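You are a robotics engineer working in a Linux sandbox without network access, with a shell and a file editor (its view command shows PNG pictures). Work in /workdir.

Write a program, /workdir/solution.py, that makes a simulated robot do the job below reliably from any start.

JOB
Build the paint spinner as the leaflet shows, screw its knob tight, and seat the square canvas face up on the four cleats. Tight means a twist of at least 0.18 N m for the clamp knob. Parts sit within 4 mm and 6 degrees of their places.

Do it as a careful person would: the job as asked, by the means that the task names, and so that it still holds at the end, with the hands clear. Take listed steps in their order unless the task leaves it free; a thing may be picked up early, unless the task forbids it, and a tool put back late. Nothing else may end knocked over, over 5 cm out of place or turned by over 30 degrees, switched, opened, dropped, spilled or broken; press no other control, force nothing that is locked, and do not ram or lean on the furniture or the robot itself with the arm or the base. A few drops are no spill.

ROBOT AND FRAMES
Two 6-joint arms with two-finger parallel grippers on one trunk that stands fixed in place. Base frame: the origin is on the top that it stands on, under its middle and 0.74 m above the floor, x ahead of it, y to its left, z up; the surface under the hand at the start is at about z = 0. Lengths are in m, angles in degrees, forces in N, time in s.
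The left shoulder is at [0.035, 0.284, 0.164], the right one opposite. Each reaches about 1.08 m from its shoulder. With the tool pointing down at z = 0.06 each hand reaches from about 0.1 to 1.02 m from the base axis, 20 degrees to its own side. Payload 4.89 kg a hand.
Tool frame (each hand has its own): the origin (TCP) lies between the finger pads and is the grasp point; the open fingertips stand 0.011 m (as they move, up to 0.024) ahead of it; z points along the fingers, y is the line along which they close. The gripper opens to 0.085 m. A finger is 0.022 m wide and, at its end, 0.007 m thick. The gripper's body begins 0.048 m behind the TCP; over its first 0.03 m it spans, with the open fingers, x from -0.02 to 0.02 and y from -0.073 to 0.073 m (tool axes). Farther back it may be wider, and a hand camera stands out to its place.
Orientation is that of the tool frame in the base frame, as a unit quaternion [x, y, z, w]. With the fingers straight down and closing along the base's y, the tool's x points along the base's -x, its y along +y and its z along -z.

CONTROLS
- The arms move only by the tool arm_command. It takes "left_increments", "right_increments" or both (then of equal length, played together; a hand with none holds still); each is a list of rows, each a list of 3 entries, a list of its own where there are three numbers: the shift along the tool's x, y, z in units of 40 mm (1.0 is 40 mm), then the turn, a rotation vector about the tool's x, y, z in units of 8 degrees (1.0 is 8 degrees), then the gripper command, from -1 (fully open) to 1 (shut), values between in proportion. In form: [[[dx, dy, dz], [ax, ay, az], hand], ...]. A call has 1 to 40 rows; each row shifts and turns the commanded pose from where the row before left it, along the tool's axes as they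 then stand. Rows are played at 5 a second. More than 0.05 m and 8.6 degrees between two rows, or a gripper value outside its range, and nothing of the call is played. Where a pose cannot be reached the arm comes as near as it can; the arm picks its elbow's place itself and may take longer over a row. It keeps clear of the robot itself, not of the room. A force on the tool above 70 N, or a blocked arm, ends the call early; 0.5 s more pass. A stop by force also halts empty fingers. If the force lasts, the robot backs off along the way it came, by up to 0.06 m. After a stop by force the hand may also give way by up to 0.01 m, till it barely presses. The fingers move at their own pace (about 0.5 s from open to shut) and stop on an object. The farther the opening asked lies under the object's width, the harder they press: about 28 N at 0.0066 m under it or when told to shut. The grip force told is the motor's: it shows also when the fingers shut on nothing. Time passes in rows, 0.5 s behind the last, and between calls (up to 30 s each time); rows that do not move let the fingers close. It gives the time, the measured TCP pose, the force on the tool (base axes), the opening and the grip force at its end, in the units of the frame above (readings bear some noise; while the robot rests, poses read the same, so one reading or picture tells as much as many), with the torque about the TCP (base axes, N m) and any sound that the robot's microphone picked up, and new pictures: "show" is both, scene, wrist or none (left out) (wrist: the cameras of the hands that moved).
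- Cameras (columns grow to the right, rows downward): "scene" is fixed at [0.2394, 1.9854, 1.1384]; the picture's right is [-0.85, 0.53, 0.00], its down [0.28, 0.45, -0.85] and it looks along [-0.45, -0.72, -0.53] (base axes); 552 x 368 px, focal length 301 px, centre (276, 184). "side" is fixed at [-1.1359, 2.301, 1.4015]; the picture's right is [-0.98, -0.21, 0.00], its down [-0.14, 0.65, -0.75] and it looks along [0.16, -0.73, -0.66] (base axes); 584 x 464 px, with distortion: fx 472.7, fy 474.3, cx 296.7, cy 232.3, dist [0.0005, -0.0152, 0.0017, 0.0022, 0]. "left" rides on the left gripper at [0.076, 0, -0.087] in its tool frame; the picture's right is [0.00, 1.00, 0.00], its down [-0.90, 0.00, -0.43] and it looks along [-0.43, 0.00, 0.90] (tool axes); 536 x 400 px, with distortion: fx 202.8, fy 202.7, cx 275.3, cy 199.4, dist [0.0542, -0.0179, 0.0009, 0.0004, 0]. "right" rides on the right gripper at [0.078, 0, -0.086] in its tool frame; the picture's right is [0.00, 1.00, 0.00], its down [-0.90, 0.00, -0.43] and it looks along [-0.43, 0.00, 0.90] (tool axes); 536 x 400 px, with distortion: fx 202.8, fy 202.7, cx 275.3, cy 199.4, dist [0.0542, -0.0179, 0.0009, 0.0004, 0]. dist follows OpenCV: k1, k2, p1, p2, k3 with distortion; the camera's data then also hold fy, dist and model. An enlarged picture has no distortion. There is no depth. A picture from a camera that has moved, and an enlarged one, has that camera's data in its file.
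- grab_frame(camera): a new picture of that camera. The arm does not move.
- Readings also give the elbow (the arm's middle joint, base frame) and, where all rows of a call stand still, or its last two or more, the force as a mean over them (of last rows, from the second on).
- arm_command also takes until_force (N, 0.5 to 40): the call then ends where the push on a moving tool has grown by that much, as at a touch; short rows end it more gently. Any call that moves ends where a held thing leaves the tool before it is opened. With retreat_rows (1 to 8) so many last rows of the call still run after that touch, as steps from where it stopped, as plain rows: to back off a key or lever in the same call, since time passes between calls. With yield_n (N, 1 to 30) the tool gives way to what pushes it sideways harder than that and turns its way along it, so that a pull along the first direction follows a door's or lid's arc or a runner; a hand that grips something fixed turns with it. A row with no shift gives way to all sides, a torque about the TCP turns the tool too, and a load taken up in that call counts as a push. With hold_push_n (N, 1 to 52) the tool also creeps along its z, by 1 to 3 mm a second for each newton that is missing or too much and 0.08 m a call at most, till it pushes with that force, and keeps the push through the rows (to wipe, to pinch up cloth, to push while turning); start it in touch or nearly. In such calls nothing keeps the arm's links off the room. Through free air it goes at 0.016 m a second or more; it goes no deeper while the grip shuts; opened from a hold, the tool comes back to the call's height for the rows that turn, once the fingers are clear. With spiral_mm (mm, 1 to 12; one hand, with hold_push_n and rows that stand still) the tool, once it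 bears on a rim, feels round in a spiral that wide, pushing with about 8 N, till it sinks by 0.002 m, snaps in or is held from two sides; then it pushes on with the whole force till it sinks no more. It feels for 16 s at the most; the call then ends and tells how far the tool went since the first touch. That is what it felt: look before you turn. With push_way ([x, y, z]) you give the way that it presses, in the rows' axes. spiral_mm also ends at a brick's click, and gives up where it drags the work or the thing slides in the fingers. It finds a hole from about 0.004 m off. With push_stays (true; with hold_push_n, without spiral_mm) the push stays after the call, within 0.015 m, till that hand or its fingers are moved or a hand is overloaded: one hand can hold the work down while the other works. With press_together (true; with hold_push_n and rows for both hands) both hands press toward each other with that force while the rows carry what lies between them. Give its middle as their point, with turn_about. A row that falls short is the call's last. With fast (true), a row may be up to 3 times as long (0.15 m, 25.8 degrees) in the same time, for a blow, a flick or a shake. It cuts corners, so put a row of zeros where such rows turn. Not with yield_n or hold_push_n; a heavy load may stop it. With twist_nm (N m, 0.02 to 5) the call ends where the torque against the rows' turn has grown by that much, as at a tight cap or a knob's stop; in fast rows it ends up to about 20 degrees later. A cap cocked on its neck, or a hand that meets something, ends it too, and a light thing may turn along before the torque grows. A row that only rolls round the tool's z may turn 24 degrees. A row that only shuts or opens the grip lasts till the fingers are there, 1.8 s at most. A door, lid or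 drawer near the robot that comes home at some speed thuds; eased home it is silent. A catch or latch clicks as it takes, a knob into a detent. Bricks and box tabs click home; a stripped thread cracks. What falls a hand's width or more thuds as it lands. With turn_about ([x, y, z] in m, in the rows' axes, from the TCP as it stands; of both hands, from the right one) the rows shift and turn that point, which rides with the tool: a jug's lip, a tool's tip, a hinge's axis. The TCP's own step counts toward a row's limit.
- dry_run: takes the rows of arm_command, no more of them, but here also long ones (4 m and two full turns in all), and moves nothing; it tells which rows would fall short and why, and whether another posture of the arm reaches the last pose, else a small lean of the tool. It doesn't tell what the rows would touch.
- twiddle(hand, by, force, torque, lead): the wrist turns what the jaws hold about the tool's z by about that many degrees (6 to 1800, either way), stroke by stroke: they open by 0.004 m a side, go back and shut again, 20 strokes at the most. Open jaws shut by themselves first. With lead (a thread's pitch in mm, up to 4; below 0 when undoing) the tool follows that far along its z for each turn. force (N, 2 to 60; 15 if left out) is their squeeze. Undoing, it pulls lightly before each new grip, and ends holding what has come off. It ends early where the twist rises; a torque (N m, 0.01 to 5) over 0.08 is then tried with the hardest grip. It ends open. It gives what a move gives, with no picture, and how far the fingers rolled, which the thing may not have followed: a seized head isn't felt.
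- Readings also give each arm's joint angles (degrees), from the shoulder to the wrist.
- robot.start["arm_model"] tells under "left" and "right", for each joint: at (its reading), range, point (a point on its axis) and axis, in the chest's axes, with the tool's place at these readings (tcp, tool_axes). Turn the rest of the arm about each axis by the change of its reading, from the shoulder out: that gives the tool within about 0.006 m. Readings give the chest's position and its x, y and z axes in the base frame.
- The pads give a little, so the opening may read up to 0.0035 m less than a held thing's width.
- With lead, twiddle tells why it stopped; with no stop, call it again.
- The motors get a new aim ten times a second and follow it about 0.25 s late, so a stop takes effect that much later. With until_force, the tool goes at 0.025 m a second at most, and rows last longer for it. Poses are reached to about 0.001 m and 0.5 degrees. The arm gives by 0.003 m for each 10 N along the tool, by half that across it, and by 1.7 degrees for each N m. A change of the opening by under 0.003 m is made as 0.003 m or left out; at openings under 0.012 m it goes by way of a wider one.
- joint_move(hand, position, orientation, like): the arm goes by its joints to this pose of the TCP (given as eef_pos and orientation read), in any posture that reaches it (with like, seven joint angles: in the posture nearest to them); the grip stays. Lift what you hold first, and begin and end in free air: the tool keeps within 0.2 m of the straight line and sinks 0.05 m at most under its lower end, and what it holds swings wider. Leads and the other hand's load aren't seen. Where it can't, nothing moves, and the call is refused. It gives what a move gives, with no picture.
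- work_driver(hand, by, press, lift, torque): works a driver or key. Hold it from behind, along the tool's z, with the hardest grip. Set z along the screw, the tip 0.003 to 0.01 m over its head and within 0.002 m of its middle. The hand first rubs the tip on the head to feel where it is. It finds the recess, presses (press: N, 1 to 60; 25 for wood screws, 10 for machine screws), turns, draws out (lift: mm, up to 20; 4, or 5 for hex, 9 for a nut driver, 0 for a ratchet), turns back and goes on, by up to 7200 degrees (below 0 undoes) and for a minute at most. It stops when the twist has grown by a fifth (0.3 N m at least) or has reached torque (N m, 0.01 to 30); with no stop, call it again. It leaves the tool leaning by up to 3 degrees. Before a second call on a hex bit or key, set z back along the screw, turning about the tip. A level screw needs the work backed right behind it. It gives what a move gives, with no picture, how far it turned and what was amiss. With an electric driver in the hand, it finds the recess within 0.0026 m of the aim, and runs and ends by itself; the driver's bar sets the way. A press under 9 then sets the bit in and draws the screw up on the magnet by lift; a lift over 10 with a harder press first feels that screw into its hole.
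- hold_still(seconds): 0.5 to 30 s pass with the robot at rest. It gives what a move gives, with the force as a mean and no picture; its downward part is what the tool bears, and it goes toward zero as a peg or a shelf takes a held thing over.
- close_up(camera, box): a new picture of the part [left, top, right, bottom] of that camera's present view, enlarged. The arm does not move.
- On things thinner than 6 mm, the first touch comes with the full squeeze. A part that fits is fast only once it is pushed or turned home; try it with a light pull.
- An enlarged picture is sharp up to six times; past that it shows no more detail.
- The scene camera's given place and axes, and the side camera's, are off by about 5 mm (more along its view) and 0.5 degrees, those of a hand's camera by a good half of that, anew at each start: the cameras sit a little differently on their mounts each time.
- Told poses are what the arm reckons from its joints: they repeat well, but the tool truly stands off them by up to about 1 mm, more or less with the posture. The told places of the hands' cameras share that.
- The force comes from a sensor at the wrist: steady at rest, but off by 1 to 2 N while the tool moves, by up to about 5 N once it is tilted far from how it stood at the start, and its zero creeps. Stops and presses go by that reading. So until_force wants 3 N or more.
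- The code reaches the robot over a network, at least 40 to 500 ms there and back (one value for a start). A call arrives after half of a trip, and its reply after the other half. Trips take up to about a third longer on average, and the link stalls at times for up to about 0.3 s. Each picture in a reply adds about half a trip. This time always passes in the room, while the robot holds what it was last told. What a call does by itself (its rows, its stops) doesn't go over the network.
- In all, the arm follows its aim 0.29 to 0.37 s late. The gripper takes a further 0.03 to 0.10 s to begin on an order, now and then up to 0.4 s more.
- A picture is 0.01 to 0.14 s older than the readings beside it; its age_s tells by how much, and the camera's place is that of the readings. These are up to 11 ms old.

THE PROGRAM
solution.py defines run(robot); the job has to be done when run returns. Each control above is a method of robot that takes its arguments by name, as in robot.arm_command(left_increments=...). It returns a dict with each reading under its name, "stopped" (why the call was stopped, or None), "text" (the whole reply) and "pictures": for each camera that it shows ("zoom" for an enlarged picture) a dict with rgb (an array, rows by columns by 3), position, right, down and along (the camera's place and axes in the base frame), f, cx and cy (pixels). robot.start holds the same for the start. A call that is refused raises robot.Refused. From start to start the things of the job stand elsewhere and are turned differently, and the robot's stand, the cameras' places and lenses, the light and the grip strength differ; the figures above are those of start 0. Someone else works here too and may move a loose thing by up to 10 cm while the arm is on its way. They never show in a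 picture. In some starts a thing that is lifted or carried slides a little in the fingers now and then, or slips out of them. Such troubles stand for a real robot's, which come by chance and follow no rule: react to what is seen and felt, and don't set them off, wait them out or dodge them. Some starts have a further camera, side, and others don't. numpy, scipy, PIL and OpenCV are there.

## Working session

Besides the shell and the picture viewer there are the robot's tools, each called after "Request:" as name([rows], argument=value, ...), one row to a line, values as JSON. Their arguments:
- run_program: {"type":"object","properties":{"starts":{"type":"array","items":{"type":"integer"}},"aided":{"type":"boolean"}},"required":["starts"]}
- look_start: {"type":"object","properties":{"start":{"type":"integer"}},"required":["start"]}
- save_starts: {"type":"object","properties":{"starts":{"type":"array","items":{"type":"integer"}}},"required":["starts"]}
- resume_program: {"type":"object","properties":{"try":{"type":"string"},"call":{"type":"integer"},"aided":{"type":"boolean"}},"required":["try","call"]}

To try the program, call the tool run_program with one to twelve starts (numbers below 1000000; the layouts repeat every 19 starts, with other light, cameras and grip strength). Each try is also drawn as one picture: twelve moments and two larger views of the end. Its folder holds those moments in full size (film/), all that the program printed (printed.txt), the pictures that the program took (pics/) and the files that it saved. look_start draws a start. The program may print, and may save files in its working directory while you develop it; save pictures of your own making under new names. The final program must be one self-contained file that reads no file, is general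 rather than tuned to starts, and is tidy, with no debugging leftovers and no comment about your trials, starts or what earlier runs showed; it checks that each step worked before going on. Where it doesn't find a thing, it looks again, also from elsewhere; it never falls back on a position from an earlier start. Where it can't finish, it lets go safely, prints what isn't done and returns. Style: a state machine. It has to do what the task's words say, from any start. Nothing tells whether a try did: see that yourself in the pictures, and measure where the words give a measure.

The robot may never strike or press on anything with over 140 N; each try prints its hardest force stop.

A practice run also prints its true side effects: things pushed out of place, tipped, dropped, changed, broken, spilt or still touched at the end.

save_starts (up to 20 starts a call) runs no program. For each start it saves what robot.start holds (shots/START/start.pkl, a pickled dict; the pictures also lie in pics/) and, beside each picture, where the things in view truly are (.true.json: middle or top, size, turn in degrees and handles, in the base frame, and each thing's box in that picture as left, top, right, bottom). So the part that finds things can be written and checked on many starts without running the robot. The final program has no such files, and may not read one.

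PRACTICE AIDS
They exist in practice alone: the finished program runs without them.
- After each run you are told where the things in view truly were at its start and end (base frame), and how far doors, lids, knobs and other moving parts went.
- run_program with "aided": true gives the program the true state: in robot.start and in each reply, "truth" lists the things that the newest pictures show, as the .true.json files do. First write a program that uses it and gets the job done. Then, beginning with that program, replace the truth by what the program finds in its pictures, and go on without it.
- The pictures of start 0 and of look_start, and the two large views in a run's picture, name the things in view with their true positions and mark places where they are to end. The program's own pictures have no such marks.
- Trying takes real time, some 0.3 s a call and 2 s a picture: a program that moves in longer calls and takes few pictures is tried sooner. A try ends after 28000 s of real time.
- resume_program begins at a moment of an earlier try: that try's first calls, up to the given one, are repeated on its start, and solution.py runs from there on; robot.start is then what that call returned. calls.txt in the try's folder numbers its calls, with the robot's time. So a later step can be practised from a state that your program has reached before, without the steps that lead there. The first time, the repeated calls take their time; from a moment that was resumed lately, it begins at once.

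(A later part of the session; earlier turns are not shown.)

```bash
cd /workdir && sed -n '/PLAN canvas/,$p' runs/100_start130/log.txt | cut -c1-240 | grep -v "pair feel" | head -120
```

```text
PLAN canvas #330 t803 cpu40
    plan left  cost 1.6+7.9 lean 15/90 w 17 [ 46.  32.  80. 123.  80. -43.] [  65.   12.  144.   66. -130.  -90.]
APPROACH canvas #330 t803 cpu40
    locate v94 sh 0.59  hub [326.   -8.8  72.8] t0 y5 
    inspect v95 sh 0.94 True canvas [ 439.1 -235.5   84.3] t90 y-90 
GRASP canvas #336 t820 cpu41
  #338 arm_com left {'until_force': 5} [0.4388, -0.2309, 0.1647] F [-0.7, 1.6, -1.6] w 0.0343  
  #340 arm_com left {'until_force': 12} [0.4393, -0.23, 0.2134] F [-0.3, 1.6, -3.4] w 0.0172  
CARRY canvas #340 t831 cpu41
  #342 joint_m left {'hand': 'left'} [0.2075, -0.2566, 0.4394] F [-1.9, 8.0, -5.8] w 0.0168  
  #343 arm_com left {} [0.2623, 0.0399, 0.1629] F [-3.8, 1.0, -2.8] w 0.0168  ['the right upper arm leant on something, up to 4 N']
INSERT canvas #344 t848 cpu42
    locate v96 sh 0.36  hub [326.3  -7.9  72.8] t0 y4 
    gauge v98 sh 0.92  canvas [308.  -22.6 161.8] t1 y30 d [ 20.7   0.5 -11. ] r [-0.4 19.9 -0. ] w 16.8
      feel [262.2  35.1 136.6] [-3.46 -1.99 -0.73]
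      feel [262.1  35.1 136.6] [-3.46 -1.97 -0.71]
      feel [262.1  35.1 135.1] [-3.26 -2.08 -0.91]
      feel [262.1  34.9 134. ] [-3.03 -1.68 -0.63]
      feel [262.1  34.9 134. ] [-3.01 -1.64 -0.63]
      feel [262.1  34.9 134. ] [-3.01 -1.65 -0.63]
      feel [262.1  34.9 134. ] [-3.02 -1.65 -0.65]
      feel [262.1  34.9 134. ] [-3.03 -1.66 -0.64]
      feel [262.1  34.9 134. ] [-3.05 -1.66 -0.68]
      feel [262.1  34.9 134. ] [-3.04 -1.65 -0.68]
      feel [262.1  34.9 134. ] [-3.04 -1.65 -0.69]
      feel [262.1  34.9 134. ] [-3.02 -1.65 -0.68]
      feel [262.1  34.9 134. ] [-3.04 -1.64 -0.69]
      feel [262.1  34.9 134. ] [-3.01 -1.67 -0.68]
      feel [262.1  34.9 134. ] [-3.   -1.64 -0.7 ]
      feel [262.1  34.9 134. ] [-3.03 -1.66 -0.71]
      feel [262.1  34.9 134. ] [-3.07 -1.65 -0.72]
      feel [262.1  34.9 134. ] [-3.07 -1.66 -0.73]
      feel [262.1  34.9 134. ] [-3.09 -1.67 -0.73]
TROUBLE insert the canvas did not go onto its seat
RECOVER canvas #371 t896 cpu43
  #372 hold_st right {'seconds': 1.0} [0.3009, -0.031, 0.3308] F [-0.1, -0.7, 0.4] w 0.0372  
AUDIT canvas #372 t897 cpu43
  #376 joint_m left {'hand': 'left'} [0.2944, 0.8598, 0.693] F [-2.2, -3.6, 1.4] w 0.0168  
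    locate v99 sh 0.62  hub [326.   -8.4  72.8] t0 y5 
    is_seated v100 sh 0.79 True cleat [395.4  -3.5 100. ] t0 y5 
    is_seated v101 sh 0.82 True cleat [256.5 -13.  100.4] t0 y-175 
    is_seated v102 sh 0.83 True cleat [319.7  60.9  99.4] t0 y95 
    is_seated v103 sh 0.75 True cleat [332.4 -77.7  99.5] t1 y-85 
CARRY canvas #382 t920 cpu45
SET_ASIDE canvas #382 t920 cpu45
  #384 arm_com left {} [0.4525, 0.4622, 0.5308] F [-0.6, 1.2, -1.0] w 0.0 stopped in row 15 (left hand): the held thing left the tool; the commanded pose is now the measured one ['heard: thud']
TROUBLE set_aside the canvas slipped out of the fingers
RECOVER canvas #384 t931 cpu45
  #385 hold_st right {'seconds': 1.0} [0.3621, -0.4143, 0.5235] F [0.2, -0.1, -0.3] w 0.0372  
AUDIT canvas #385 t933 cpu45
    is_seated v104 sh 0.10 False canvas None 
SURVEY canvas #387 t938 cpu45
     [('canvas', ([314, 319, 29], 171))]
AUDIT canvas #407 t972 cpu54
    locate v113 sh 0.64  hub [325.   -8.4  72.8] t0 y4 
    is_seated v114 sh 0.82 True cleat [394.1  -3.5 100.2] t0 y4 
    is_seated v115 sh 0.82 True cleat [255.5 -13.4  98.8] t0 y-176 
    is_seated v116 sh 0.83 True cleat [318.9  60.2  98.6] t0 y94 
    is_seated v117 sh 0.84 True cleat [331.  -77.3 100.8] t0 y-86 
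PLAN canvas #413 t984 cpu55
    plan left detour cost 2.9+2.9 lean 45/45 w 20 [ 24.   8. 129.  96. 110. -33.] [ 40.  12. 141. 180. 128.  51.]
APPROACH canvas #413 t984 cpu56
    inspect_canvas v118 sh 1.00 True canvas [312.8 319.   29. ] t172 y-61
    inspect v118 sh 1.00 True canvas [312.8 319.   29. ] t172 y-61 
GRASP canvas #416 t992 cpu56
  #419 arm_com left {'until_force': 5} [0.2669, 0.2743, 0.0584] F [0.8, -1.0, 2.1] w 0.0384  
  #421 arm_com left {'until_force': 12} [0.2893, 0.2448, 0.0949] F [0.2, -0.4, 0.3] w 0.0213  
SET_ASIDE canvas #421 t1004 cpu56
  #424 arm_com left {'until_force': 9, 'yield_n': 1.5} [0.4073, 0.1478, 0.119] F [-1.5, -3.3, 0.4] w 0.0213  
  #425 arm_com left {'until_force': 4} [0.4069, 0.1473, 0.1012] F [-1.2, -3.4, 2.3] w 0.0213 TOUCH 
RECOVER canvas #427 t1022 cpu57
PLAN canvas #427 t1022 cpu57
    plan left  cost 1.2+8.0 lean 15/90 w 17 [ 19.  -2. 119. 107. 102. -50.] [  64.   11.  145.   66. -128.   90.]
APPROACH canvas #427 t1022 cpu57
    locate v119 sh 0.58  hub [325.9  -8.1  72.8] t0 y4 
    inspect v120 sh 0.97 True canvas [403.4 216.5  84.4] t90 y110 
GRASP canvas #433 t1038 cpu58
  #437 arm_com left {'until_force': 5} [0.4044, 0.2129, 0.1634] F [0.1, -0.9, 0.4] w 0.0355  
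  #439 arm_com left {'until_force': 12} [0.4046, 0.2132, 0.2118] F [-0.3, -0.6, -0.4] w 0.0168  
CARRY canvas #439 t1051 cpu58
  #441 joint_m left {'hand': 'left'} [0.5097, 0.0067, 0.552] F [-2.9, 7.4, -7.1] w 0.0168  
INSERT canvas #443 t1070 cpu59
    locate v121 sh 0.61  hub [326.8  -7.2  72.8] t0 y5 
    gauge v122 sh 0.64  canvas [324.   -8.6 159.7] t2 y47 d [-0.6 -1.7 -2.4] r [ 1.  -3.  -2.1] w 16.8
      feel [263.2  36.5 135.7] [-4.39 -0.05 -2.07]
      feel [263.1  36.7 134.4] [-3.98 -0.47 -2.27]
      feel [263.1  36.7 134.2] [-3.94 -0.5  -2.32]
      feel [262.8  36.4 132.8] [-3.98 -0.1  -2.26]
      feel [263.   36.5 131.7] [-3.96 -0.21 -2.34]
      feel [263.   36.4 130.6] [-3.58 -0.24 -1.89]
      feel [263.   36.4 130.6] [-3.58 -0.22 -1.87]
      feel [262.8  36.5 129. ] [-3.62  0.05 -1.94]
      feel [263.   36.4 128. ] [-3.38  0.15 -2.5 ]
      feel [264.   36.6 126.8] [-3.51  0.31 -2.3 ]
      feel [263.9  36.8 125.4] [-3.66  0.52 -2.52]
      feel [263.9  36.9 125.1] [-3.65  0.58 -2.52]
      feel [263.8  37.  124. ] [-3.79 -0.25 -2.17]
      feel [264.   36.7 122.8] [-4.05 -0.22 -1.9 ]
      feel [263.7  36.6 121.9] [-4.47  0.15 -0.98]
CHECK canvas #464 t1107 cpu60
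    is_seated v123 sh 0.87 True canvas None 
AUDIT  #465 t1107 cpu60
    is_seated v124 sh 0.89 True canvas None 
    locate v125 sh 0.79  hub [326.2  -7.7  72.8] t0 y4 
  #470 joint_m left {'hand': 'left'} [0.5367, 0.3241, 0.6507] F [-2.9, 2.8, -4.2] w 0.0272  
  #472 arm_com right {} [0.2535, 0.0328, 0.274] F [0.3, -1.5, 2.2] w 0.0848  ['right hand out of reach, approached as far as the arm can: row 17 (row 17: the arm would meet the other arm; short by 0.005 m and 3.0 degrees)']
TROUBLE audit a pose is out of reach
RECOVER  #473 t1129 cpu61
AUDIT  #473 t1129 cpu61
    is_seated v126 sh 0.90 True canvas None 
    locate v127 sh 0.83  hub [325.   -7.7  72.8] t0 y4 
    under v128-131 missing 0
FINISH  #488 t1190 cpu65
```

View /workdir/runs/100_start128/film.png

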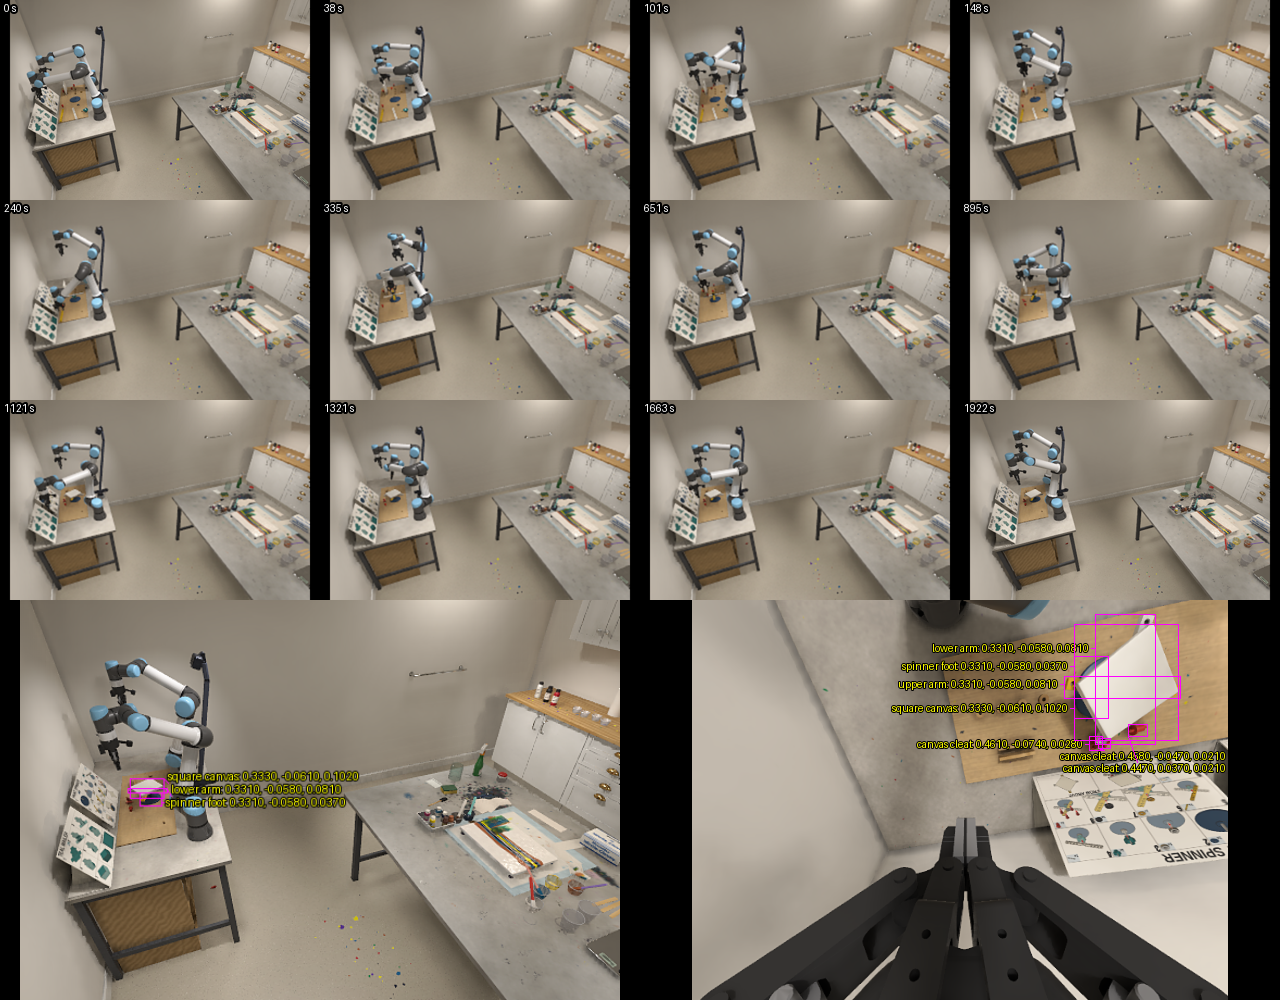

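```bash
cd /workdir && grep -n "#34[4-7] \|#350 " runs/100_start128/log.txt | cut -c1-900; echo; grep -H "leant\|blocked\|hardest press" runs/*/log.txt | awk -F: '{print $1}' | uniq -c; echo; grep -H "leant" runs/*/log.txt | grep -v 100_start128 | cut -c1-300 | head -20; echo; grep -H "out of reach" runs/0[6-9]*/log.txt runs/1*/log.txt | grep -v TROUBLE | sed 's/.*runs\///; s/F \[.*out of reach, approached as far as the arm can//' | cut -c1-260; cat dev/resume.py; cat dev/sim.py
```

```text
240:  #345 joint_m left {'hand': 'left'} [0.3259, -0.149, 0.3152] F [-1.0, 2.4, -3.2] w 0.0167  
241:  #346 arm_com left {} [0.2819, -0.1355, 0.4075] F [-1.6, 2.4, -4.2] w 0.0167 stopped in row 13 (left hand): the arm was blocked (forearm on something outside); the commanded pose is now the measured one ['left hand out of reach, approached as far as the arm can: row 13 (row 13: joint 4 at its end (1 is at the shoulder); short by 0.012 m and 6.0 degrees)', 'the left forearm leant on something, up to 75 N', 'heard: thud, thud, thud', 'hardest press of base, trunk or arm so far: 69 N', 'stops so far: 1']
242:  #347 arm_com left {} [0.2797, -0.121, 0.3847] F [-1.4, 2.6, -4.1] w 0.0167 stopped in row 3 (left hand): the arm was blocked (forearm on something outside); the commanded pose is now the measured one ['left hand out of reach, approached as far as the arm can: row 3 (row 3: joint 4 at its end (1 is at the shoulder); short by 0.028 m and 8.0 degrees)', 'the left forearm leant on something, up to 49 N', 'heard: thud', 'hardest press of base, trunk or arm so far: 69 N', 'stops so far: 2']
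244:RECOVER canvas #347 t823 cpu35
248:  #350 arm_com left {} [0.307, -0.0834, 0.2132] F [-1.0, 1.7, -3.3] w 0.0167  ['the left forearm leant on something, up to 7 N', 'hardest press of base, trunk or arm so far: 69 N', 'stops so far: 2']

      1 runs/015_start4/log.txt
    290 runs/100_start128/log.txt
      1 runs/100_start130/log.txt

runs/015_start4/log.txt:  #5 arm_com right {} [0.067, -0.1704, 0.2297] F [0.3, 0.3, -0.9] w 0.0851 stopped in row 20 (right hand): the arm was blocked (forearm on something outside); the commanded pose is now the measured one ['the right forearm leant on something, up to 98 N', 'hardest press of bas
runs/100_start130/log.txt:  #343 arm_com left {} [0.2623, 0.0399, 0.1629] F [-3.8, 1.0, -2.8] w 0.0168  ['the right upper arm leant on something, up to 4 N']

069_start47/log.txt:  #50 arm_com right {} [0.1827, 0.419, 0.0691] : row 26 (row 26: the arm would meet the robot's body; short by 0.004 m and 2.0 degrees)"]
069_start47/log.txt:  #52 arm_com right {} [0.181, 0.4217, 0.0824] : row 39 (row 39: the arm would meet the robot's body; short by 0.015 m and 0.0 degrees)"]
069_start47/log.txt:  #55 arm_com right {} [0.185, 0.4173, 0.0789] : row 4 (row 4: the arm would meet the robot's body; short by 0.012 m and 5.0 degrees)"]
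069_start47/log.txt:  #61 arm_com right {} [0.1814, 0.4203, 0.0712] : row 2 (row 2: the arm would meet the robot's body; short by 0.017 m and 0.0 degrees)"]
069_start54/log.txt:  #405 arm_com right {} [0.2285, 0.0198, 0.285] : row 6 (row 6: the arm would meet the other arm; short by 0.012 m and 6.0 degrees)']
071_start66/log.txt:  #55 arm_com right {'until_force': 12} [0.1809, 0.4217, 0.0384] : row 2 (row 2: the arm would meet the robot's body; short by 0.004 m and 0.0 degrees)"]
071_start73/log.txt:  #397 arm_com right {} [0.2509, 0.0355, 0.271] : row 18 (row 18: the arm would meet the other arm; short by 0.007 m and 4.0 degrees)']
071_start73/log.txt:  #398 arm_com right {} [0.2509, 0.0354, 0.2711] : row 1 (row 1: the arm would meet the other arm; short by 0.025 m and 2.0 degrees)']
071_start73/log.txt:  #399 arm_com right {} [0.2509, 0.0354, 0.2711] : row 1 (row 1: the arm would meet the other arm; short by 0.025 m and 2.0 degrees)']
071_start73/log.txt:  #400 arm_com right {} [0.2509, 0.0354, 0.2711] : row 1 (row 1: the arm would meet the other arm; short by 0.025 m and 2.0 degrees)']
071_start73/log.txt:  #401 arm_com right {} [0.2509, 0.0354, 0.2711] : row 1 (row 1: the arm would meet the other arm; short by 0.025 m and 2.0 degrees)']
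071_start73/log.txt:  #402 arm_com right {} [0.2509, 0.0354, 0.2711] : row 1 (row 1: the arm would meet the other arm; short by 0.025 m and 2.0 degrees)']
071_start73/log.txt:  #403 arm_com right {} [0.2509, 0.0354, 0.2711] : row 1 (row 1: the arm would meet the other arm; short by 0.025 m and 2.0 degrees)']
071_start73/log.txt:  #404 arm_com right {} [0.2509, 0.0354, 0.2711] : row 1 (row 1: the arm would meet the other arm; short by 0.025 m and 2.0 degrees)']
071_start73/log.txt:  #405 arm_com right {} [0.2509, 0.0354, 0.2711] : row 1 (row 1: the arm would meet the other arm; short by 0.025 m and 2.0 degrees)']
071_start73/log.txt:  #406 arm_com right {} [0.2509, 0.0354, 0.2711] : row 1 (row 1: the arm would meet the other arm; short by 0.025 m and 2.0 degrees)']
071_start73/log.txt:  #407 arm_com right {} [0.2509, 0.0354, 0.2711] : row 1 (row 1: the arm would meet the other arm; short by 0.025 m and 2.0 degrees)']
071_start73/log.txt:  #408 arm_com right {} [0.2509, 0.0354, 0.2711] : row 1 (row 1: the arm would meet the other arm; short by 0.025 m and 2.0 degrees)']
071_start73/log.txt:  #409 arm_com right {} [0.2509, 0.0354, 0.2711] : row 1 (row 1: the arm would meet the other arm; short by 0.025 m and 2.0 degrees)']
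071_start73/log.txt:  #410 arm_com left {} [0.236, 0.5575, 0.6565] : row 2 (row 2: the arm would meet the other arm; short by 0.019 m and 5.0 degrees)']
071_start73/log.txt:  #411 arm_com right {} [0.2509, 0.0354, 0.2711] : row 1 (row 1: the arm would meet the other arm; short by 0.037 m and 4.0 degrees)']
071_start85/log.txt:  #55 arm_com right {'until_force': 12} [0.1848, 0.4212, 0.0404] : row 3 (row 3: the arm would meet the robot's body; short by 0.004 m and 0.0 degrees)"]
071_start85/log.txt:  #57 arm_com right {} [0.1848, 0.4212, 0.0404] : row 2 (row 2: the arm would meet the robot's body; short by 0.015 m and 0.0 degrees)"]
071_start85/log.txt:  #59 arm_com right {} [0.1848, 0.4212, 0.0404] : row 2 (row 2: the arm would meet the robot's body; short by 0.02 m and 0.0 degrees)"]
071_start85/log.txt:  #61 arm_com right {} [0.1848, 0.4212, 0.0404] : row 2 (row 2: the arm would meet the robot's body; short by 0.015 m and 0.0 degrees)"]
071_start85/log.txt:  #63 arm_com right {} [0.1848, 0.4212, 0.0404] : row 2 (row 2: the arm would meet the robot's body; short by 0.015 m and 0.0 degrees)"]
071_start85/log.txt:  #65 arm_com right {} [0.1848, 0.4212, 0.0404] : row 2 (row 2: the arm would meet the robot's body; short by 0.015 m and 0.0 degrees)"]
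071_start85/log.txt:  #67 arm_com right {} [0.1848, 0.4212, 0.0404] : row 2 (row 2: the arm would meet the robot's body; short by 0.015 m and 0.0 degrees)"]
071_start85/log.txt:  #69 arm_com right {} [0.1848, 0.4212, 0.0404] : row 2 (row 2: the arm would meet the robot's body; short by 0.022 m and 0.0 degrees)"]
071_start85/log.txt:  #71 arm_com right {} [0.1848, 0.4212, 0.0404] : row 2 (row 2: the arm would meet the robot's body; short by 0.015 m and 0.0 degrees)"]
071_start85/log.txt:  #73 arm_com right {} [0.1848, 0.4212, 0.0404] : row 2 (row 2: the arm would meet the robot's body; short by 0.015 m and 0.0 degrees)"]
071_start85/log.txt:  #75 arm_com right {} [0.1848, 0.4212, 0.0404] : row 2 (row 2: the arm would meet the robot's body; short by 0.015 m and 0.0 degrees)"]
076_start73/log.txt:  #398 arm_com right {} [0.2504, 0.0368, 0.2712] : row 18 (row 18: the arm would meet the other arm; short by 0.007 m and 3.0 degrees)']
076_start73/log.txt:  #409 arm_com right {} [0.3174, 0.0613, 0.2773] : row 6 (row 6: the arm would meet the other arm; short by 0.012 m and 2.0 degrees)']
076_start73/log.txt:  #410 arm_com right {} [0.3174, 0.0615, 0.2771] : row 1 (row 1: the arm would meet the other arm; short by 0.012 m and 2.0 degrees)']
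082_start92/log.txt:  #374 arm_com right {} [0.1914, -0.0108, 0.2659] : row 32 (row 32: the arm would meet the other arm; short by 0.016 m and 5.0 degrees)']
100_start128/log.txt:  #346 arm_com left {} [0.2819, -0.1355, 0.4075] : row 13 (row 13: joint 4 at its end (1 is at the shoulder); short by 0.012 m and 6.0 degrees)', 'the left forearm leant on something, up to 75 N', 'heard: thud, thud, thud', 'hardest press 
100_start128/log.txt:  #347 arm_com left {} [0.2797, -0.121, 0.3847] : row 3 (row 3: joint 4 at its end (1 is at the shoulder); short by 0.028 m and 8.0 degrees)', 'the left forearm leant on something, up to 49 N', 'heard: thud', 'hardest press of base, trunk 
100_start130/log.txt:  #50 arm_com right {} [0.1491, 0.1038, 0.1992] : row 12 (row 12: the arm would meet the other arm; short by 0.029 m and 2.0 degrees)']
100_start130/log.txt:  #472 arm_com right {} [0.2535, 0.0328, 0.274] : row 17 (row 17: the arm would meet the other arm; short by 0.005 m and 3.0 degrees)']
100_start131/log.txt:  #393 arm_com right {} [0.381, -0.2937, 0.4822] : row 17 (row 17: the arm would meet the robot's body; short by 0.015 m and 3.0 degrees)"]
import glob, os
def _all(f):
    f=open(f,'rb'); out=[]
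    while True:
        try: out.append(pickle.load(f))
        except Exception: return out
def restore(robot,run,call,kind=None):
    d='/workdir/runs/'+run
    class R0: start=pickle.load(open(d+'/start.pkl' if os.path.exists(d+'/start.pkl') else '/workdir/shots/%s/start.pkl'%run.split('start')[1],'rb'))
    job=Job(R0); job.rig.robot=robot; job.rig.call('hold_still',seconds=0.5); NC[0]=call+1
    e=[e for e in _all(d+'/events.pkl') if e.get('call')==call and kind in(None,e['kind'])][0]; sn=e['before']; sc=job.scene
    sc.board.pose=sc.leaflets.pose=sn['board']; sc.room.pose=upright(sn['board'][:3,3])
    for p,T in zip(sc.parts,sn['poses']): p.pose=T
    sc.seats={sc.parts[k]:next((t.seat for t in LEAFLET if t.shape is sc.parts[k].shape and np.allclose(t.seat,s)),s) for k,s in sn['seats'].items()}; sc.spinner=sn['spinner']
    V=_all(d+'/views.pkl')
    for a in job.rig.arms:
        s=sn['arms'][a.name]; a.camera.gains=s.get('gains',np.ones(3)); s['width']=a.width if s['width'] is None else s['width']; a.aim=a.tool if s['aim'] is None else s['aim']; a.grip=s['grip']; a.load=s['load'] and sc.parts[s['load']]; a.opening=0 if a.load else s['width']
        a.camera.correction=sn['arms'][a.name].get('corr',([np.eye(4)]+[v['corr'] for v in V if v['hand']==a.name])[-1])
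        if a.load: job.arm,job.part=a,a.load
    job.uncalibrated=[]; job.done={LEAFLET[k] for k in e['done']}; job.origin=e['origin']; job.grasp_plan=Grasp(None,0,0); job.pilot.choose_parks(job.rig.arms)
    return job
"""Offline kinematic run of the state machine with perfect perception. python3 dev/sim.py 0-18 | 100-140 [-v]"""
import sys,time,traceback; sys.path.insert(0,'/workdir/dev')
from show import *
from scipy.spatial.transform import Rotation
S=source(); cv2.setNumThreads(1)
FOUND=pickle.load(open('/workdir/dev/found.pkl','rb'))
def set_board(sc,B): sc.board.pose=sc.leaflets.pose=B; sc.room.pose=S.upright(B[:3,3])
def split(F): return (F[0],F[1:]) if abs(F[0][2,3])<1e-4 and abs(F[1][2,3]-0.009)<2e-3 else (F[-1],F[:-1])
def layout(n):
    if n<19: return split(FOUND[n])
    rng=np.random.default_rng(n); sc=S.Scene(); B=S.upright((rng.uniform(.30,.356),rng.uniform(-.07,.066),0),rng.normal(0,.5)); set_board(sc,B)
    sc.canvas.pose=B@S.RACK
    bases=[S.Thing(S.Shape('b',bulk=[S.lathe([(78,0),(78,100)])]),S.pose((.06,y,0))) for y in(-.42,.42)]
    pegs=S.Thing(S.Shape('p',bulk=S.BOARD.solids[1:]),B)
    for k,p in enumerate(sc.parts[:11]):
        for t in range(500):
            b,P=split(FOUND[rng.integers(19)]); j=rng.integers(7,11) if k>=7 else k
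            m=S.apply(B@S.inverse(b)@P[j],p.shape.middle)+np.r_[rng.normal(0,.025,2),0]*(p is not sc.washer)
            Q=S.turn((0,0,90+rng.normal(0,10) if 'arm' in p.name else rng.uniform(0,360)))
            if k>=7 and rng.random()<.09: Q=Q@S.turn((0,80,0))
            off=sc.off_board(m)
            if p is sc.hub and -.006<off<.045 and rng.random()<.6: Q=Q@S.turn((0,60,0))@S.turn((0,0,rng.uniform(0,90)))
            elif p.shape in(S.BEARING,S.KNOB) and 0<off<.013: Q=S.turn((0,-17,0))
            elif p is sc.hub and -.002<off<.016 or k>=7 and abs(off)<.005: continue
            p.pose=sc.resting(p.shape,Q,m); sk=S.apply(p.pose,p.shape.skin)
            if p is sc.washer or S.Space(sc.known(p)+bases+[pegs,sc.mast,sc.leaflets]).gap(sk)>.008 and S.norm((m-S.apply(B,S.WASHER_STAND))[:2])>.045: break
    return B,[p.pose for p in sc.parts]
class Fake:
    class Refused(Exception): pass
    def __init__(s,n):
        s.start=pickle.load(open('/workdir/shots/%d/start.pkl'%(n%19),'rb')); s.r=dict(s.start); s.hits={}; s.n=0; s.state=''
    def bind(s,job): s.job=job; s.aim={a.name:a.tool for a in job.rig.arms}
    def put(s,a,T,q):
        s.r[a.name+'_eef_pos']=T[:3,3].copy(); s.r[a.name+'_orientation']=Rotation.from_matrix(T[:3,:3]).as_quat(); s.r[a.name+'_joint angles']=np.insert(q,2,0); s.aim[a.name]=T
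        job=s.job; p=S.Posture(a,q); H=S.hand_points(T,s.r[a.name+'_width']); L=np.vstack([p.inner[10:],p.outer])
        g={'hand':s.space.gap(H),'link':s.space.gap(L[:,:3],L[:,3]),'arm':S.sphere_gap(p.spheres,S.Posture(a.other,a.other.joints).spheres)-.015,
           'self':S.sphere_gap(np.vstack([p.outer[9:],p.hand]),p.inner[:21])-.02}
        if a.load and s.state=='carry': g['load']=s.space.gap(S.apply(T@a.grip,a.load.shape.skin))
        for k,v in g.items():
            key=(s.state,job.to_do[0].shape.name if job.to_do else '',k)
            if v<-.0006 and key[::2]!=('set_aside','hand'): s.hits[key]=min(s.hits.get(key,0),round(v*1e3))
    def reply(s,text='',stopped=None):
        s.n+=1; s.r['time_s']+=0.8; return dict(s.r,text=text,stopped=stopped)
    def arm_command(s,left_increments=None,right_increments=None,**k):
        a=s.job.rig.arms[left_increments is None]; T=s.aim[a.name]; q=a.joints; s.space=S.Space(s.job.scene.obstacles(s.job.part,a.load))
        for d,w,g in left_increments or right_increments:
            assert S.norm(d)*.04<=.0501 and S.norm(w)*8<=8.6
            T=T@S.pose(np.array(d)*.04,S.turn(np.array(w)*8)); q2=a.model.solve(T,1 if q[4]>0 else -1,0.0); s.r['time_s']+=.2
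            if q2 is None or np.abs(q2-q).max()>60: return s.reply('out of reach')
            q=q2; o=(1-g)/2*.085; s.r[a.name+'_width']=o if o>.002 or s.state not in('grasp',) and not a.load else s.job.grasp_plan.width; s.put(a,T,q)
        return s.reply()
    def joint_move(s,hand,position,orientation,like):
        a=getattr(s.job.rig,hand); s.space=S.Space(s.job.scene.obstacles(s.job.part)); s.state in('carry','finish','audit','hoist','set_aside') or s.hits.update({(s.state,'','joint_move'):0})
        s.put(a,S.pose(position,Rotation.from_quat(orientation).as_matrix()),np.array(like)[list(S.JOINTS)]); return s.reply()
    def hold_still(s,seconds): return s.reply()
    def twiddle(s,**k): return s.reply('','torque asked for')
def simulate(n,verbose=False,hook=None):
    B,P=layout(n); robot=Fake(n); job=S.Job(robot); robot.bind(job); sc=job.scene; out=[]; t0=time.process_time(); true=dict(zip(sc.parts,P))
    S.print=lambda *a: out.append((job.to_do[0].shape.name+' ' if job.to_do else '')+' '.join(map(str,a)))
    for a in job.rig.arms: a.camera.look_wide=lambda: None; a.camera.balance=lambda v: None
    sc.find_board=lambda v: set_board(sc,B)
    def find(v,wanted):
        for p in wanted: p.pose=true[p]
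    sc.find=find; L=job.lookout
    def calibrate(arm):
        tip=S.apply(sc.foot.pose,S.SPINDLE_TIP.middle); ok=0
        for yaw,offset in S.SPINDLE_VIEWS:
            R=S.tool_down(yaw-45*arm.model.side); ok+=job.pilot.visit(arm,S.pose(tip-R@offset*1e-3,R))
        if ok<5: out.append('calib only %d'%ok)
        sc.place_spinner(S.pose(sc.foot.pose[:3,3]))
    def inspect(arm,part):
        eye=(arm.tool@arm.camera.mount)[:3,3]; o=S.Posture(arm.other,arm.other.joints)
        if any(t.hides([part.middle],eye) for t in sc.known(part)+[sc.mast] if t.distance([part.middle])[0]>.009) or S.sphere_gap(np.c_[np.linspace(eye,part.middle,20),np.zeros(20)],np.vstack([o.spheres,S.Posture(arm,arm.joints).inner]))<0: out.append('hidden '+part.name)
        return True
    L.calibrate=calibrate; L.inspect=inspect; L.gauge=lambda *a: None; L.locate=lambda *a: None; L.find_hole=lambda a,g: g; L.is_seated=lambda *a: True
    mc=L.missing_cleats; lose=['-u' in sys.argv]
    def missing():
        seen=[]
        class V:
            def mask(s,c): seen.append(1); return np.ones((4,4),np.uint8)
            def project(s,p): return np.ones((len(p),2))
        for a in job.rig.arms: a.camera.look_at=lambda *a: V()
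        n0=robot.r['time_s']; mc()
        if len(seen)<4 or robot.r['time_s']-n0>45: out.append('under saw %d in %d s'%(len(seen),robot.r['time_s']-n0))
        if lose[0]: lose[0]=False; sc.cleats[0].pose=None; true[sc.cleats[0]]=P[7]; gone.append(sc.seats[sc.cleats[0]]); return [sc.cleats[0]]
        return []
    gone=[]
    def seated(arm,part,seat):
        if robot.state=='check': gone[:]=[g for g in gone if g is not seat]
        return not any(g is seat for g in gone)
    L.missing_cleats=missing; L.is_seated=seated
    def wrap(name):
        f=getattr(job,name)
        def g():
            robot.state=name; t=time.process_time()
            if hook: hook(job,name)
            try: r=f()
            finally:
                for p in sc.known(): true[p]=p.pose
            if name=='plan' and r is S.State.APPROACH:
                if job.detour: out.append(('pinch ' if job.grasp_plan.leeway>.004 else 'detour ')+job.part.name)
                if verbose: print('plan',job.part.name,(job.part.middle*1e3).round(),job.arm.name,'cost %.1f+%.1f lean %d/%d w %d'%(job.pick.cost,job.put.cost,S.lean_of(job.pick.there.tool),S.lean_of(job.put.there.tool),job.grasp_plan.width*1e3),job.pick.there.q.round(),job.put.there.q.round(),'cpu %.1f t %d'%(time.process_time()-t,robot.r['time_s']))
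            return r
        setattr(job,name,g)
    for st in S.State:
        if st is not S.State.END: wrap(st.name.lower())
    S.MOST_TROUBLES=4
    try: job.run()
    except KeyboardInterrupt: return job
    except Exception: out.append(traceback.format_exc())
    done=not job.to_do; msgs=[m for m in dict.fromkeys(out) if 'is built' not in m and 'Not done' not in m]
    return '%d %s t%d cpu%d %s %s'%(n,'ok' if done else 'FAIL',robot.r['time_s'],time.process_time()-t0,['%s%s'%(m,' x%d'%out.count(m) if out.count(m)>1 else '') for m in msgs] or '',' '.join('%s:%s'%('/'.join(k),v) for k,v in robot.hits.items()))
if __name__=='__main__':
    from multiprocessing import Pool
    N=[]
    for a in sys.argv[1].split(','): N+=list(range(int(a.split('-')[0]),int(a.split('-')[-1])+1))
    if '-v' in sys.argv:
        for n in N: print(simulate(n,True))
    else:
        with Pool(2) as Pl:
            clean=[]
            for o in Pl.imap(simulate,N):
                if len(o.replace('carry//joint_move:0','').replace('finish//joint_move:0','').split())>4: print(o[:400],flush=True)
                else: clean.append([int(o.split()[2][1:]),int(o.split()[3][3:])])
            print('clean',len(clean),'of',len(N),'time,cpu',np.mean(clean,0) if clean else '')
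```

```bash
cd /workdir && for f in runs/0[6-9]*/log.txt runs/1*/log.txt; do awk -v f=$f '/^PLAN canvas/{getline; if ($0 ~ /plan/ && !seen) {seen=1; split(f,a,"start"); s=a[2]+0; print s%19, s, $0}}' $f; done | sort -n | awk '{$3=""; print}' | cut -c1-150 | awk '{k=$1; if (c[k]++<3) print}'; sed -n '460,520p' src/g_plan.py
```

```text
0 133  right cost 0.2+7.8 lean 0/89 w 17 [ -0. -10. 126. 117. 90. 90.] [ -8. 30. 113. 53. 29. 90.]
0 57  right cost 0.2+7.8 lean 0/90 w 17 [ -0. -9. 126. 117. 90. 90.] [ 59. 58. 57. 25. 137. 90.]
0 95  right cost 0.2+7.7 lean 0/89 w 17 [ -0. -10. 126. 117. 90. 90.] [ 60. 55. 62. 28. 141. 90.]
1 134  right cost 0.2+7.8 lean 0/90 w 17 [ -0. -10. 126. 117. 90. 90.] [ 58. 60. 54. 24. 131. 90.]
1 58  right cost 0.2+7.8 lean 0/90 w 17 [ -0. -10. 126. 117. 90. 90.] [ 59. 59. 55. 24. 132. 90.]
2 135  left cost 0.4+7.8 lean 0/90 w 17 [ 47. 32. 76. 108. 90. -43.] [ 58. 59. 55. 24. 129. -90.]
2 59  left cost 0.4+7.8 lean 0/90 w 17 [ 47. 32. 76. 108. 90. -43.] [ 58. 59. 56. 24. 129. -90.]
3 60  left cost 2.4+7.8 lean 15/90 w 17 [ 56. 44. 53. 85. 99. -33.] [ 56. 57. 59. 26. 129. -90.]
3 98  left cost 2.3+7.8 lean 14/90 w 17 [ 56. 44. 53. 85. 98. -34.] [ 56. 57. 59. 26. 129. -90.]
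4 61  left cost 0.3+8.0 lean 0/90 w 17 [ 47. 32. 75. 107. 90. -43.] [ 53. 61. 51. 22. 113. -90.]
4 99  left cost 0.3+8.0 lean 0/89 w 17 [ 47. 32. 75. 107. 90. -43.] [ 53. 61. 51. 22. 113. -90.]
5 43  right cost 0.2+7.8 lean 0/90 w 17 [ 9. -13. 129. 116. 91. 99.] [ -1. 25. 121. 56. 37. 90.]
5 62  right cost 0.2+7.7 lean 0/89 w 17 [ 9. -14. 129. 116. 90. 99.] [ -2. 24. 123. 57. 36. 90.]
6 44  left cost 1.4+7.8 lean 14/90 w 17 [ 51. 40. 61. 89. 99. -38.] [ 55. 15. 140. 64. -131. -90.]
6 63  left cost 1.4+7.8 lean 14/90 w 17 [ 51. 40. 61. 89. 100. -38.] [ 53. 13. 142. 65. -126. -90.]
7 45  left cost 0.5+8.2 lean 0/89 w 17 [ 53. 35. 71. 106. 90. -38.] [ 62. 64. 46. 19. 114. -90.]
7 64  left cost 0.5+8.2 lean 0/90 w 17 [ 53. 35. 71. 106. 90. -37.] [ 61. 64. 45. 19. 113. -90.]
7 83  right cost 1.0+9.1 lean 10/90 w 17 [-20. -23. 137. 115. 100. 79.] [ -2. 15. 138. 64. 19. 90.]
8 46  left cost 1.4+7.8 lean 14/90 w 17 [ 51. 40. 61. 90. 100. -39.] [ 55. 50. 74. 34. 129. -90.]
8 65  left cost 1.4+7.8 lean 14/90 w 17 [ 51. 40. 60. 90. 100. -38.] [ 55. 50. 74. 34. 129. -90.]
9 47  right cost 0.2+7.8 lean 0/90 w 17 [ 16. -9. 126. 117. 90. 106.] [ 46. 14. 140. 64. -97. 90.]
9 66  right cost 0.2+7.7 lean 0/90 w 17 [ 16. -9. 126. 117. 90. 107.] [ 44. 14. 141. 65. -92. 90.]
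9 85  right cost 0.2+7.8 lean 0/90 w 17 [ 16. -9. 126. 117. 90. 106.] [ 44. 14. 141. 65. -93. 90.]
10 124  right cost 1.7+7.7 lean 15/89 w 17 [ 18. -1. 118. 113. 104. 109.] [ 57. 15. 138. 64. -130. 90.]
10 48  right cost 1.3+9.1 lean 14/90 w 17 [ 16. -2. 119. 114. 104. 107.] [ -6. 25. 121. 56. 19. 90.]
10 67  right cost 1.3+9.0 lean 15/90 w 17 [ 17. -2. 119. 114. 104. 107.] [ -6. 26. 120. 56. 20. 90.]
11 125  right cost 1.2+7.8 lean 14/89 w 17 [ 5. -15. 132. 115. 105. 95.] [ 60. 55. 63. 28. 126. 90.]
11 49  right cost 1.2+7.8 lean 14/90 w 17 [ 5. -15. 131. 115. 105. 95.] [ 61. 55. 63. 28. 126. 90.]
11 68  right cost 1.2+7.8 lean 14/90 w 17 [ 5. -16. 132. 115. 105. 95.] [ 60. 56. 62. 28. 124. 90.]
12 126  left cost 0.6+7.9 lean 0/90 w 17 [ 52. 42. 59. 100. 90. -38.] [ 54. 60. 52. 23. 126. -90.]
12 50  left cost 0.6+7.8 lean 0/90 w 17 [ 52. 42. 59. 101. 90. -38.] [ 55. 59. 54. 24. 128. -90.]
12 69  left cost 0.6+7.9 lean 0/90 w 17 [ 52. 42. 59. 100. 90. -38.] [ 54. 60. 53. 23. 127. -90.]
13 127  left cost 0.4+7.8 lean 0/89 w 17 [ 47. 32. 75. 107. 91. -43.] [ 57. 53. 68. 30. 133. -90.]
13 32  left detour cost 1.6+4.2 lean 27/60 w 20 [ 62. 25. 117. 159. 112. 52.] [-24. 17. 115. 73. 76. 8.]
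13 51  left cost 0.3+7.8 lean 0/90 w 17 [ 47. 32. 76. 108. 90. -43.] [ 58. 52. 68. 31. 134. -90.]
14 128  left cost 1.4+8.0 lean 0/90 w 17 [ 51. 43. 57. 100. 90. 142.] [ 56. 11. 145. 66. -104. 90.]
14 52  right cost 1.2+7.8 lean 15/89 w 17 [-10. -12. 129. 114. 75. 79.] [ -4. 29. 114. 53. 36. 90.]
15 129  left cost 0.7+7.8 lean 0/89 w 17 [ 49. 27. 83. 110. 90. -41.] [ 62. 59. 56. 25. 125. -90.]
15 53  left cost 0.3+7.8 lean 0/90 w 17 [ 50. 29. 80. 109. 90. -40.] [ 61. 60. 54. 24. 121. -90.]
15 72  left cost 0.8+7.8 lean 0/90 w 17 [ 50. 28. 82. 110. 90. -40.] [ 62. 59. 56. 24. 125. -90.]
16 130  left cost 1.6+7.9 lean 15/90 w 17 [ 46. 32. 80. 123. 80. -43.] [ 65. 12. 144. 66. -130. -90.]
16 54  right cost 1.7+7.8 lean 15/90 w 17 [ -5. -11. 128. 116. 75. 85.] [ 1. 30. 113. 53. 33. 90.]
16 73  left cost 0.5+8.7 lean 0/90 w 17 [ 50. 38. 65. 104. 90. -40.] [ 51. 6. 153. 69. -103. -90.]
17 131  right cost 0.6+7.8 lean 0/89 w 17 [ 2. -9. 126. 117. 90. 92.] [ 55. 16. 137. 63. -141. 90.]
17 55  right cost 1.2+7.8 lean 14/90 w 17 [ 10. -5. 123. 116. 105. 100.] [ 53. 15. 139. 64. -131. 90.]
17 74  right cost 0.6+7.8 lean 0/90 w 17 [ 2. -9. 126. 117. 90. 92.] [ 57. 17. 136. 63. -144. 90.]
18 132  right cost 0.6+7.7 lean 0/89 w 17 [ 2. -9. 126. 117. 90. 92.] [ 51. 58. 57. 25. 111. 90.]
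18 56  right cost 1.2+7.7 lean 14/89 w 17 [ 10. -5. 123. 116. 105. 100.] [ 53. 57. 60. 27. 120. 90.]
18 94  right cost 1.2+7.8 lean 14/90 w 17 [ 10. -5. 123. 116. 105. 100.] [ 53. 57. 60. 26. 120. 90.]
            way_out = divide([tool, tool, tool @ CLASP_HOVER], 0.04)
            return all(self.pair_postures(pair, place, CLASP_OPEN) for place in way_out)

        def is_free(tool):
            return (self.everything.gap(apply(tool @ inverse(clasp), CANVAS.skin)) > 0.001
                    and self.pair_postures(pair, tool, CLASP_SHUT))

        away = unit((self.part.middle - self.scene.top) * (1, 1, 0))
        for clasp, start, out in itertools.product(CLASPS, quarter_turns(self.part.pose), (0, 0.06, 0.12)):
            pair = Pair(list(self.scene.parks), start @ clasp, CLASP_OPEN)
            ends = sorted((goal @ clasp for goal in goals), key=lambda end: -end[:3, 1] @ start[:3, 1])
            for end in filter(has_access, ends[:len(ends) // 2]) if has_access(pair.aim) else ():
                lifted = shifted(pair.aim, 0.016 * UP)
                drawn = shifted(lifted, out * away)
                raised, over = (shifted(tool, (CLASP_HEIGHT - tool[2, 3]) * UP) for tool in (drawn, end))
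                waypoints = [lifted, drawn, raised, over, shifted(end, 0.014 * UP)]
                if all(map(is_free, divide(waypoints, 0.02))):
                    yield pair, waypoints + [end]
                    break
```

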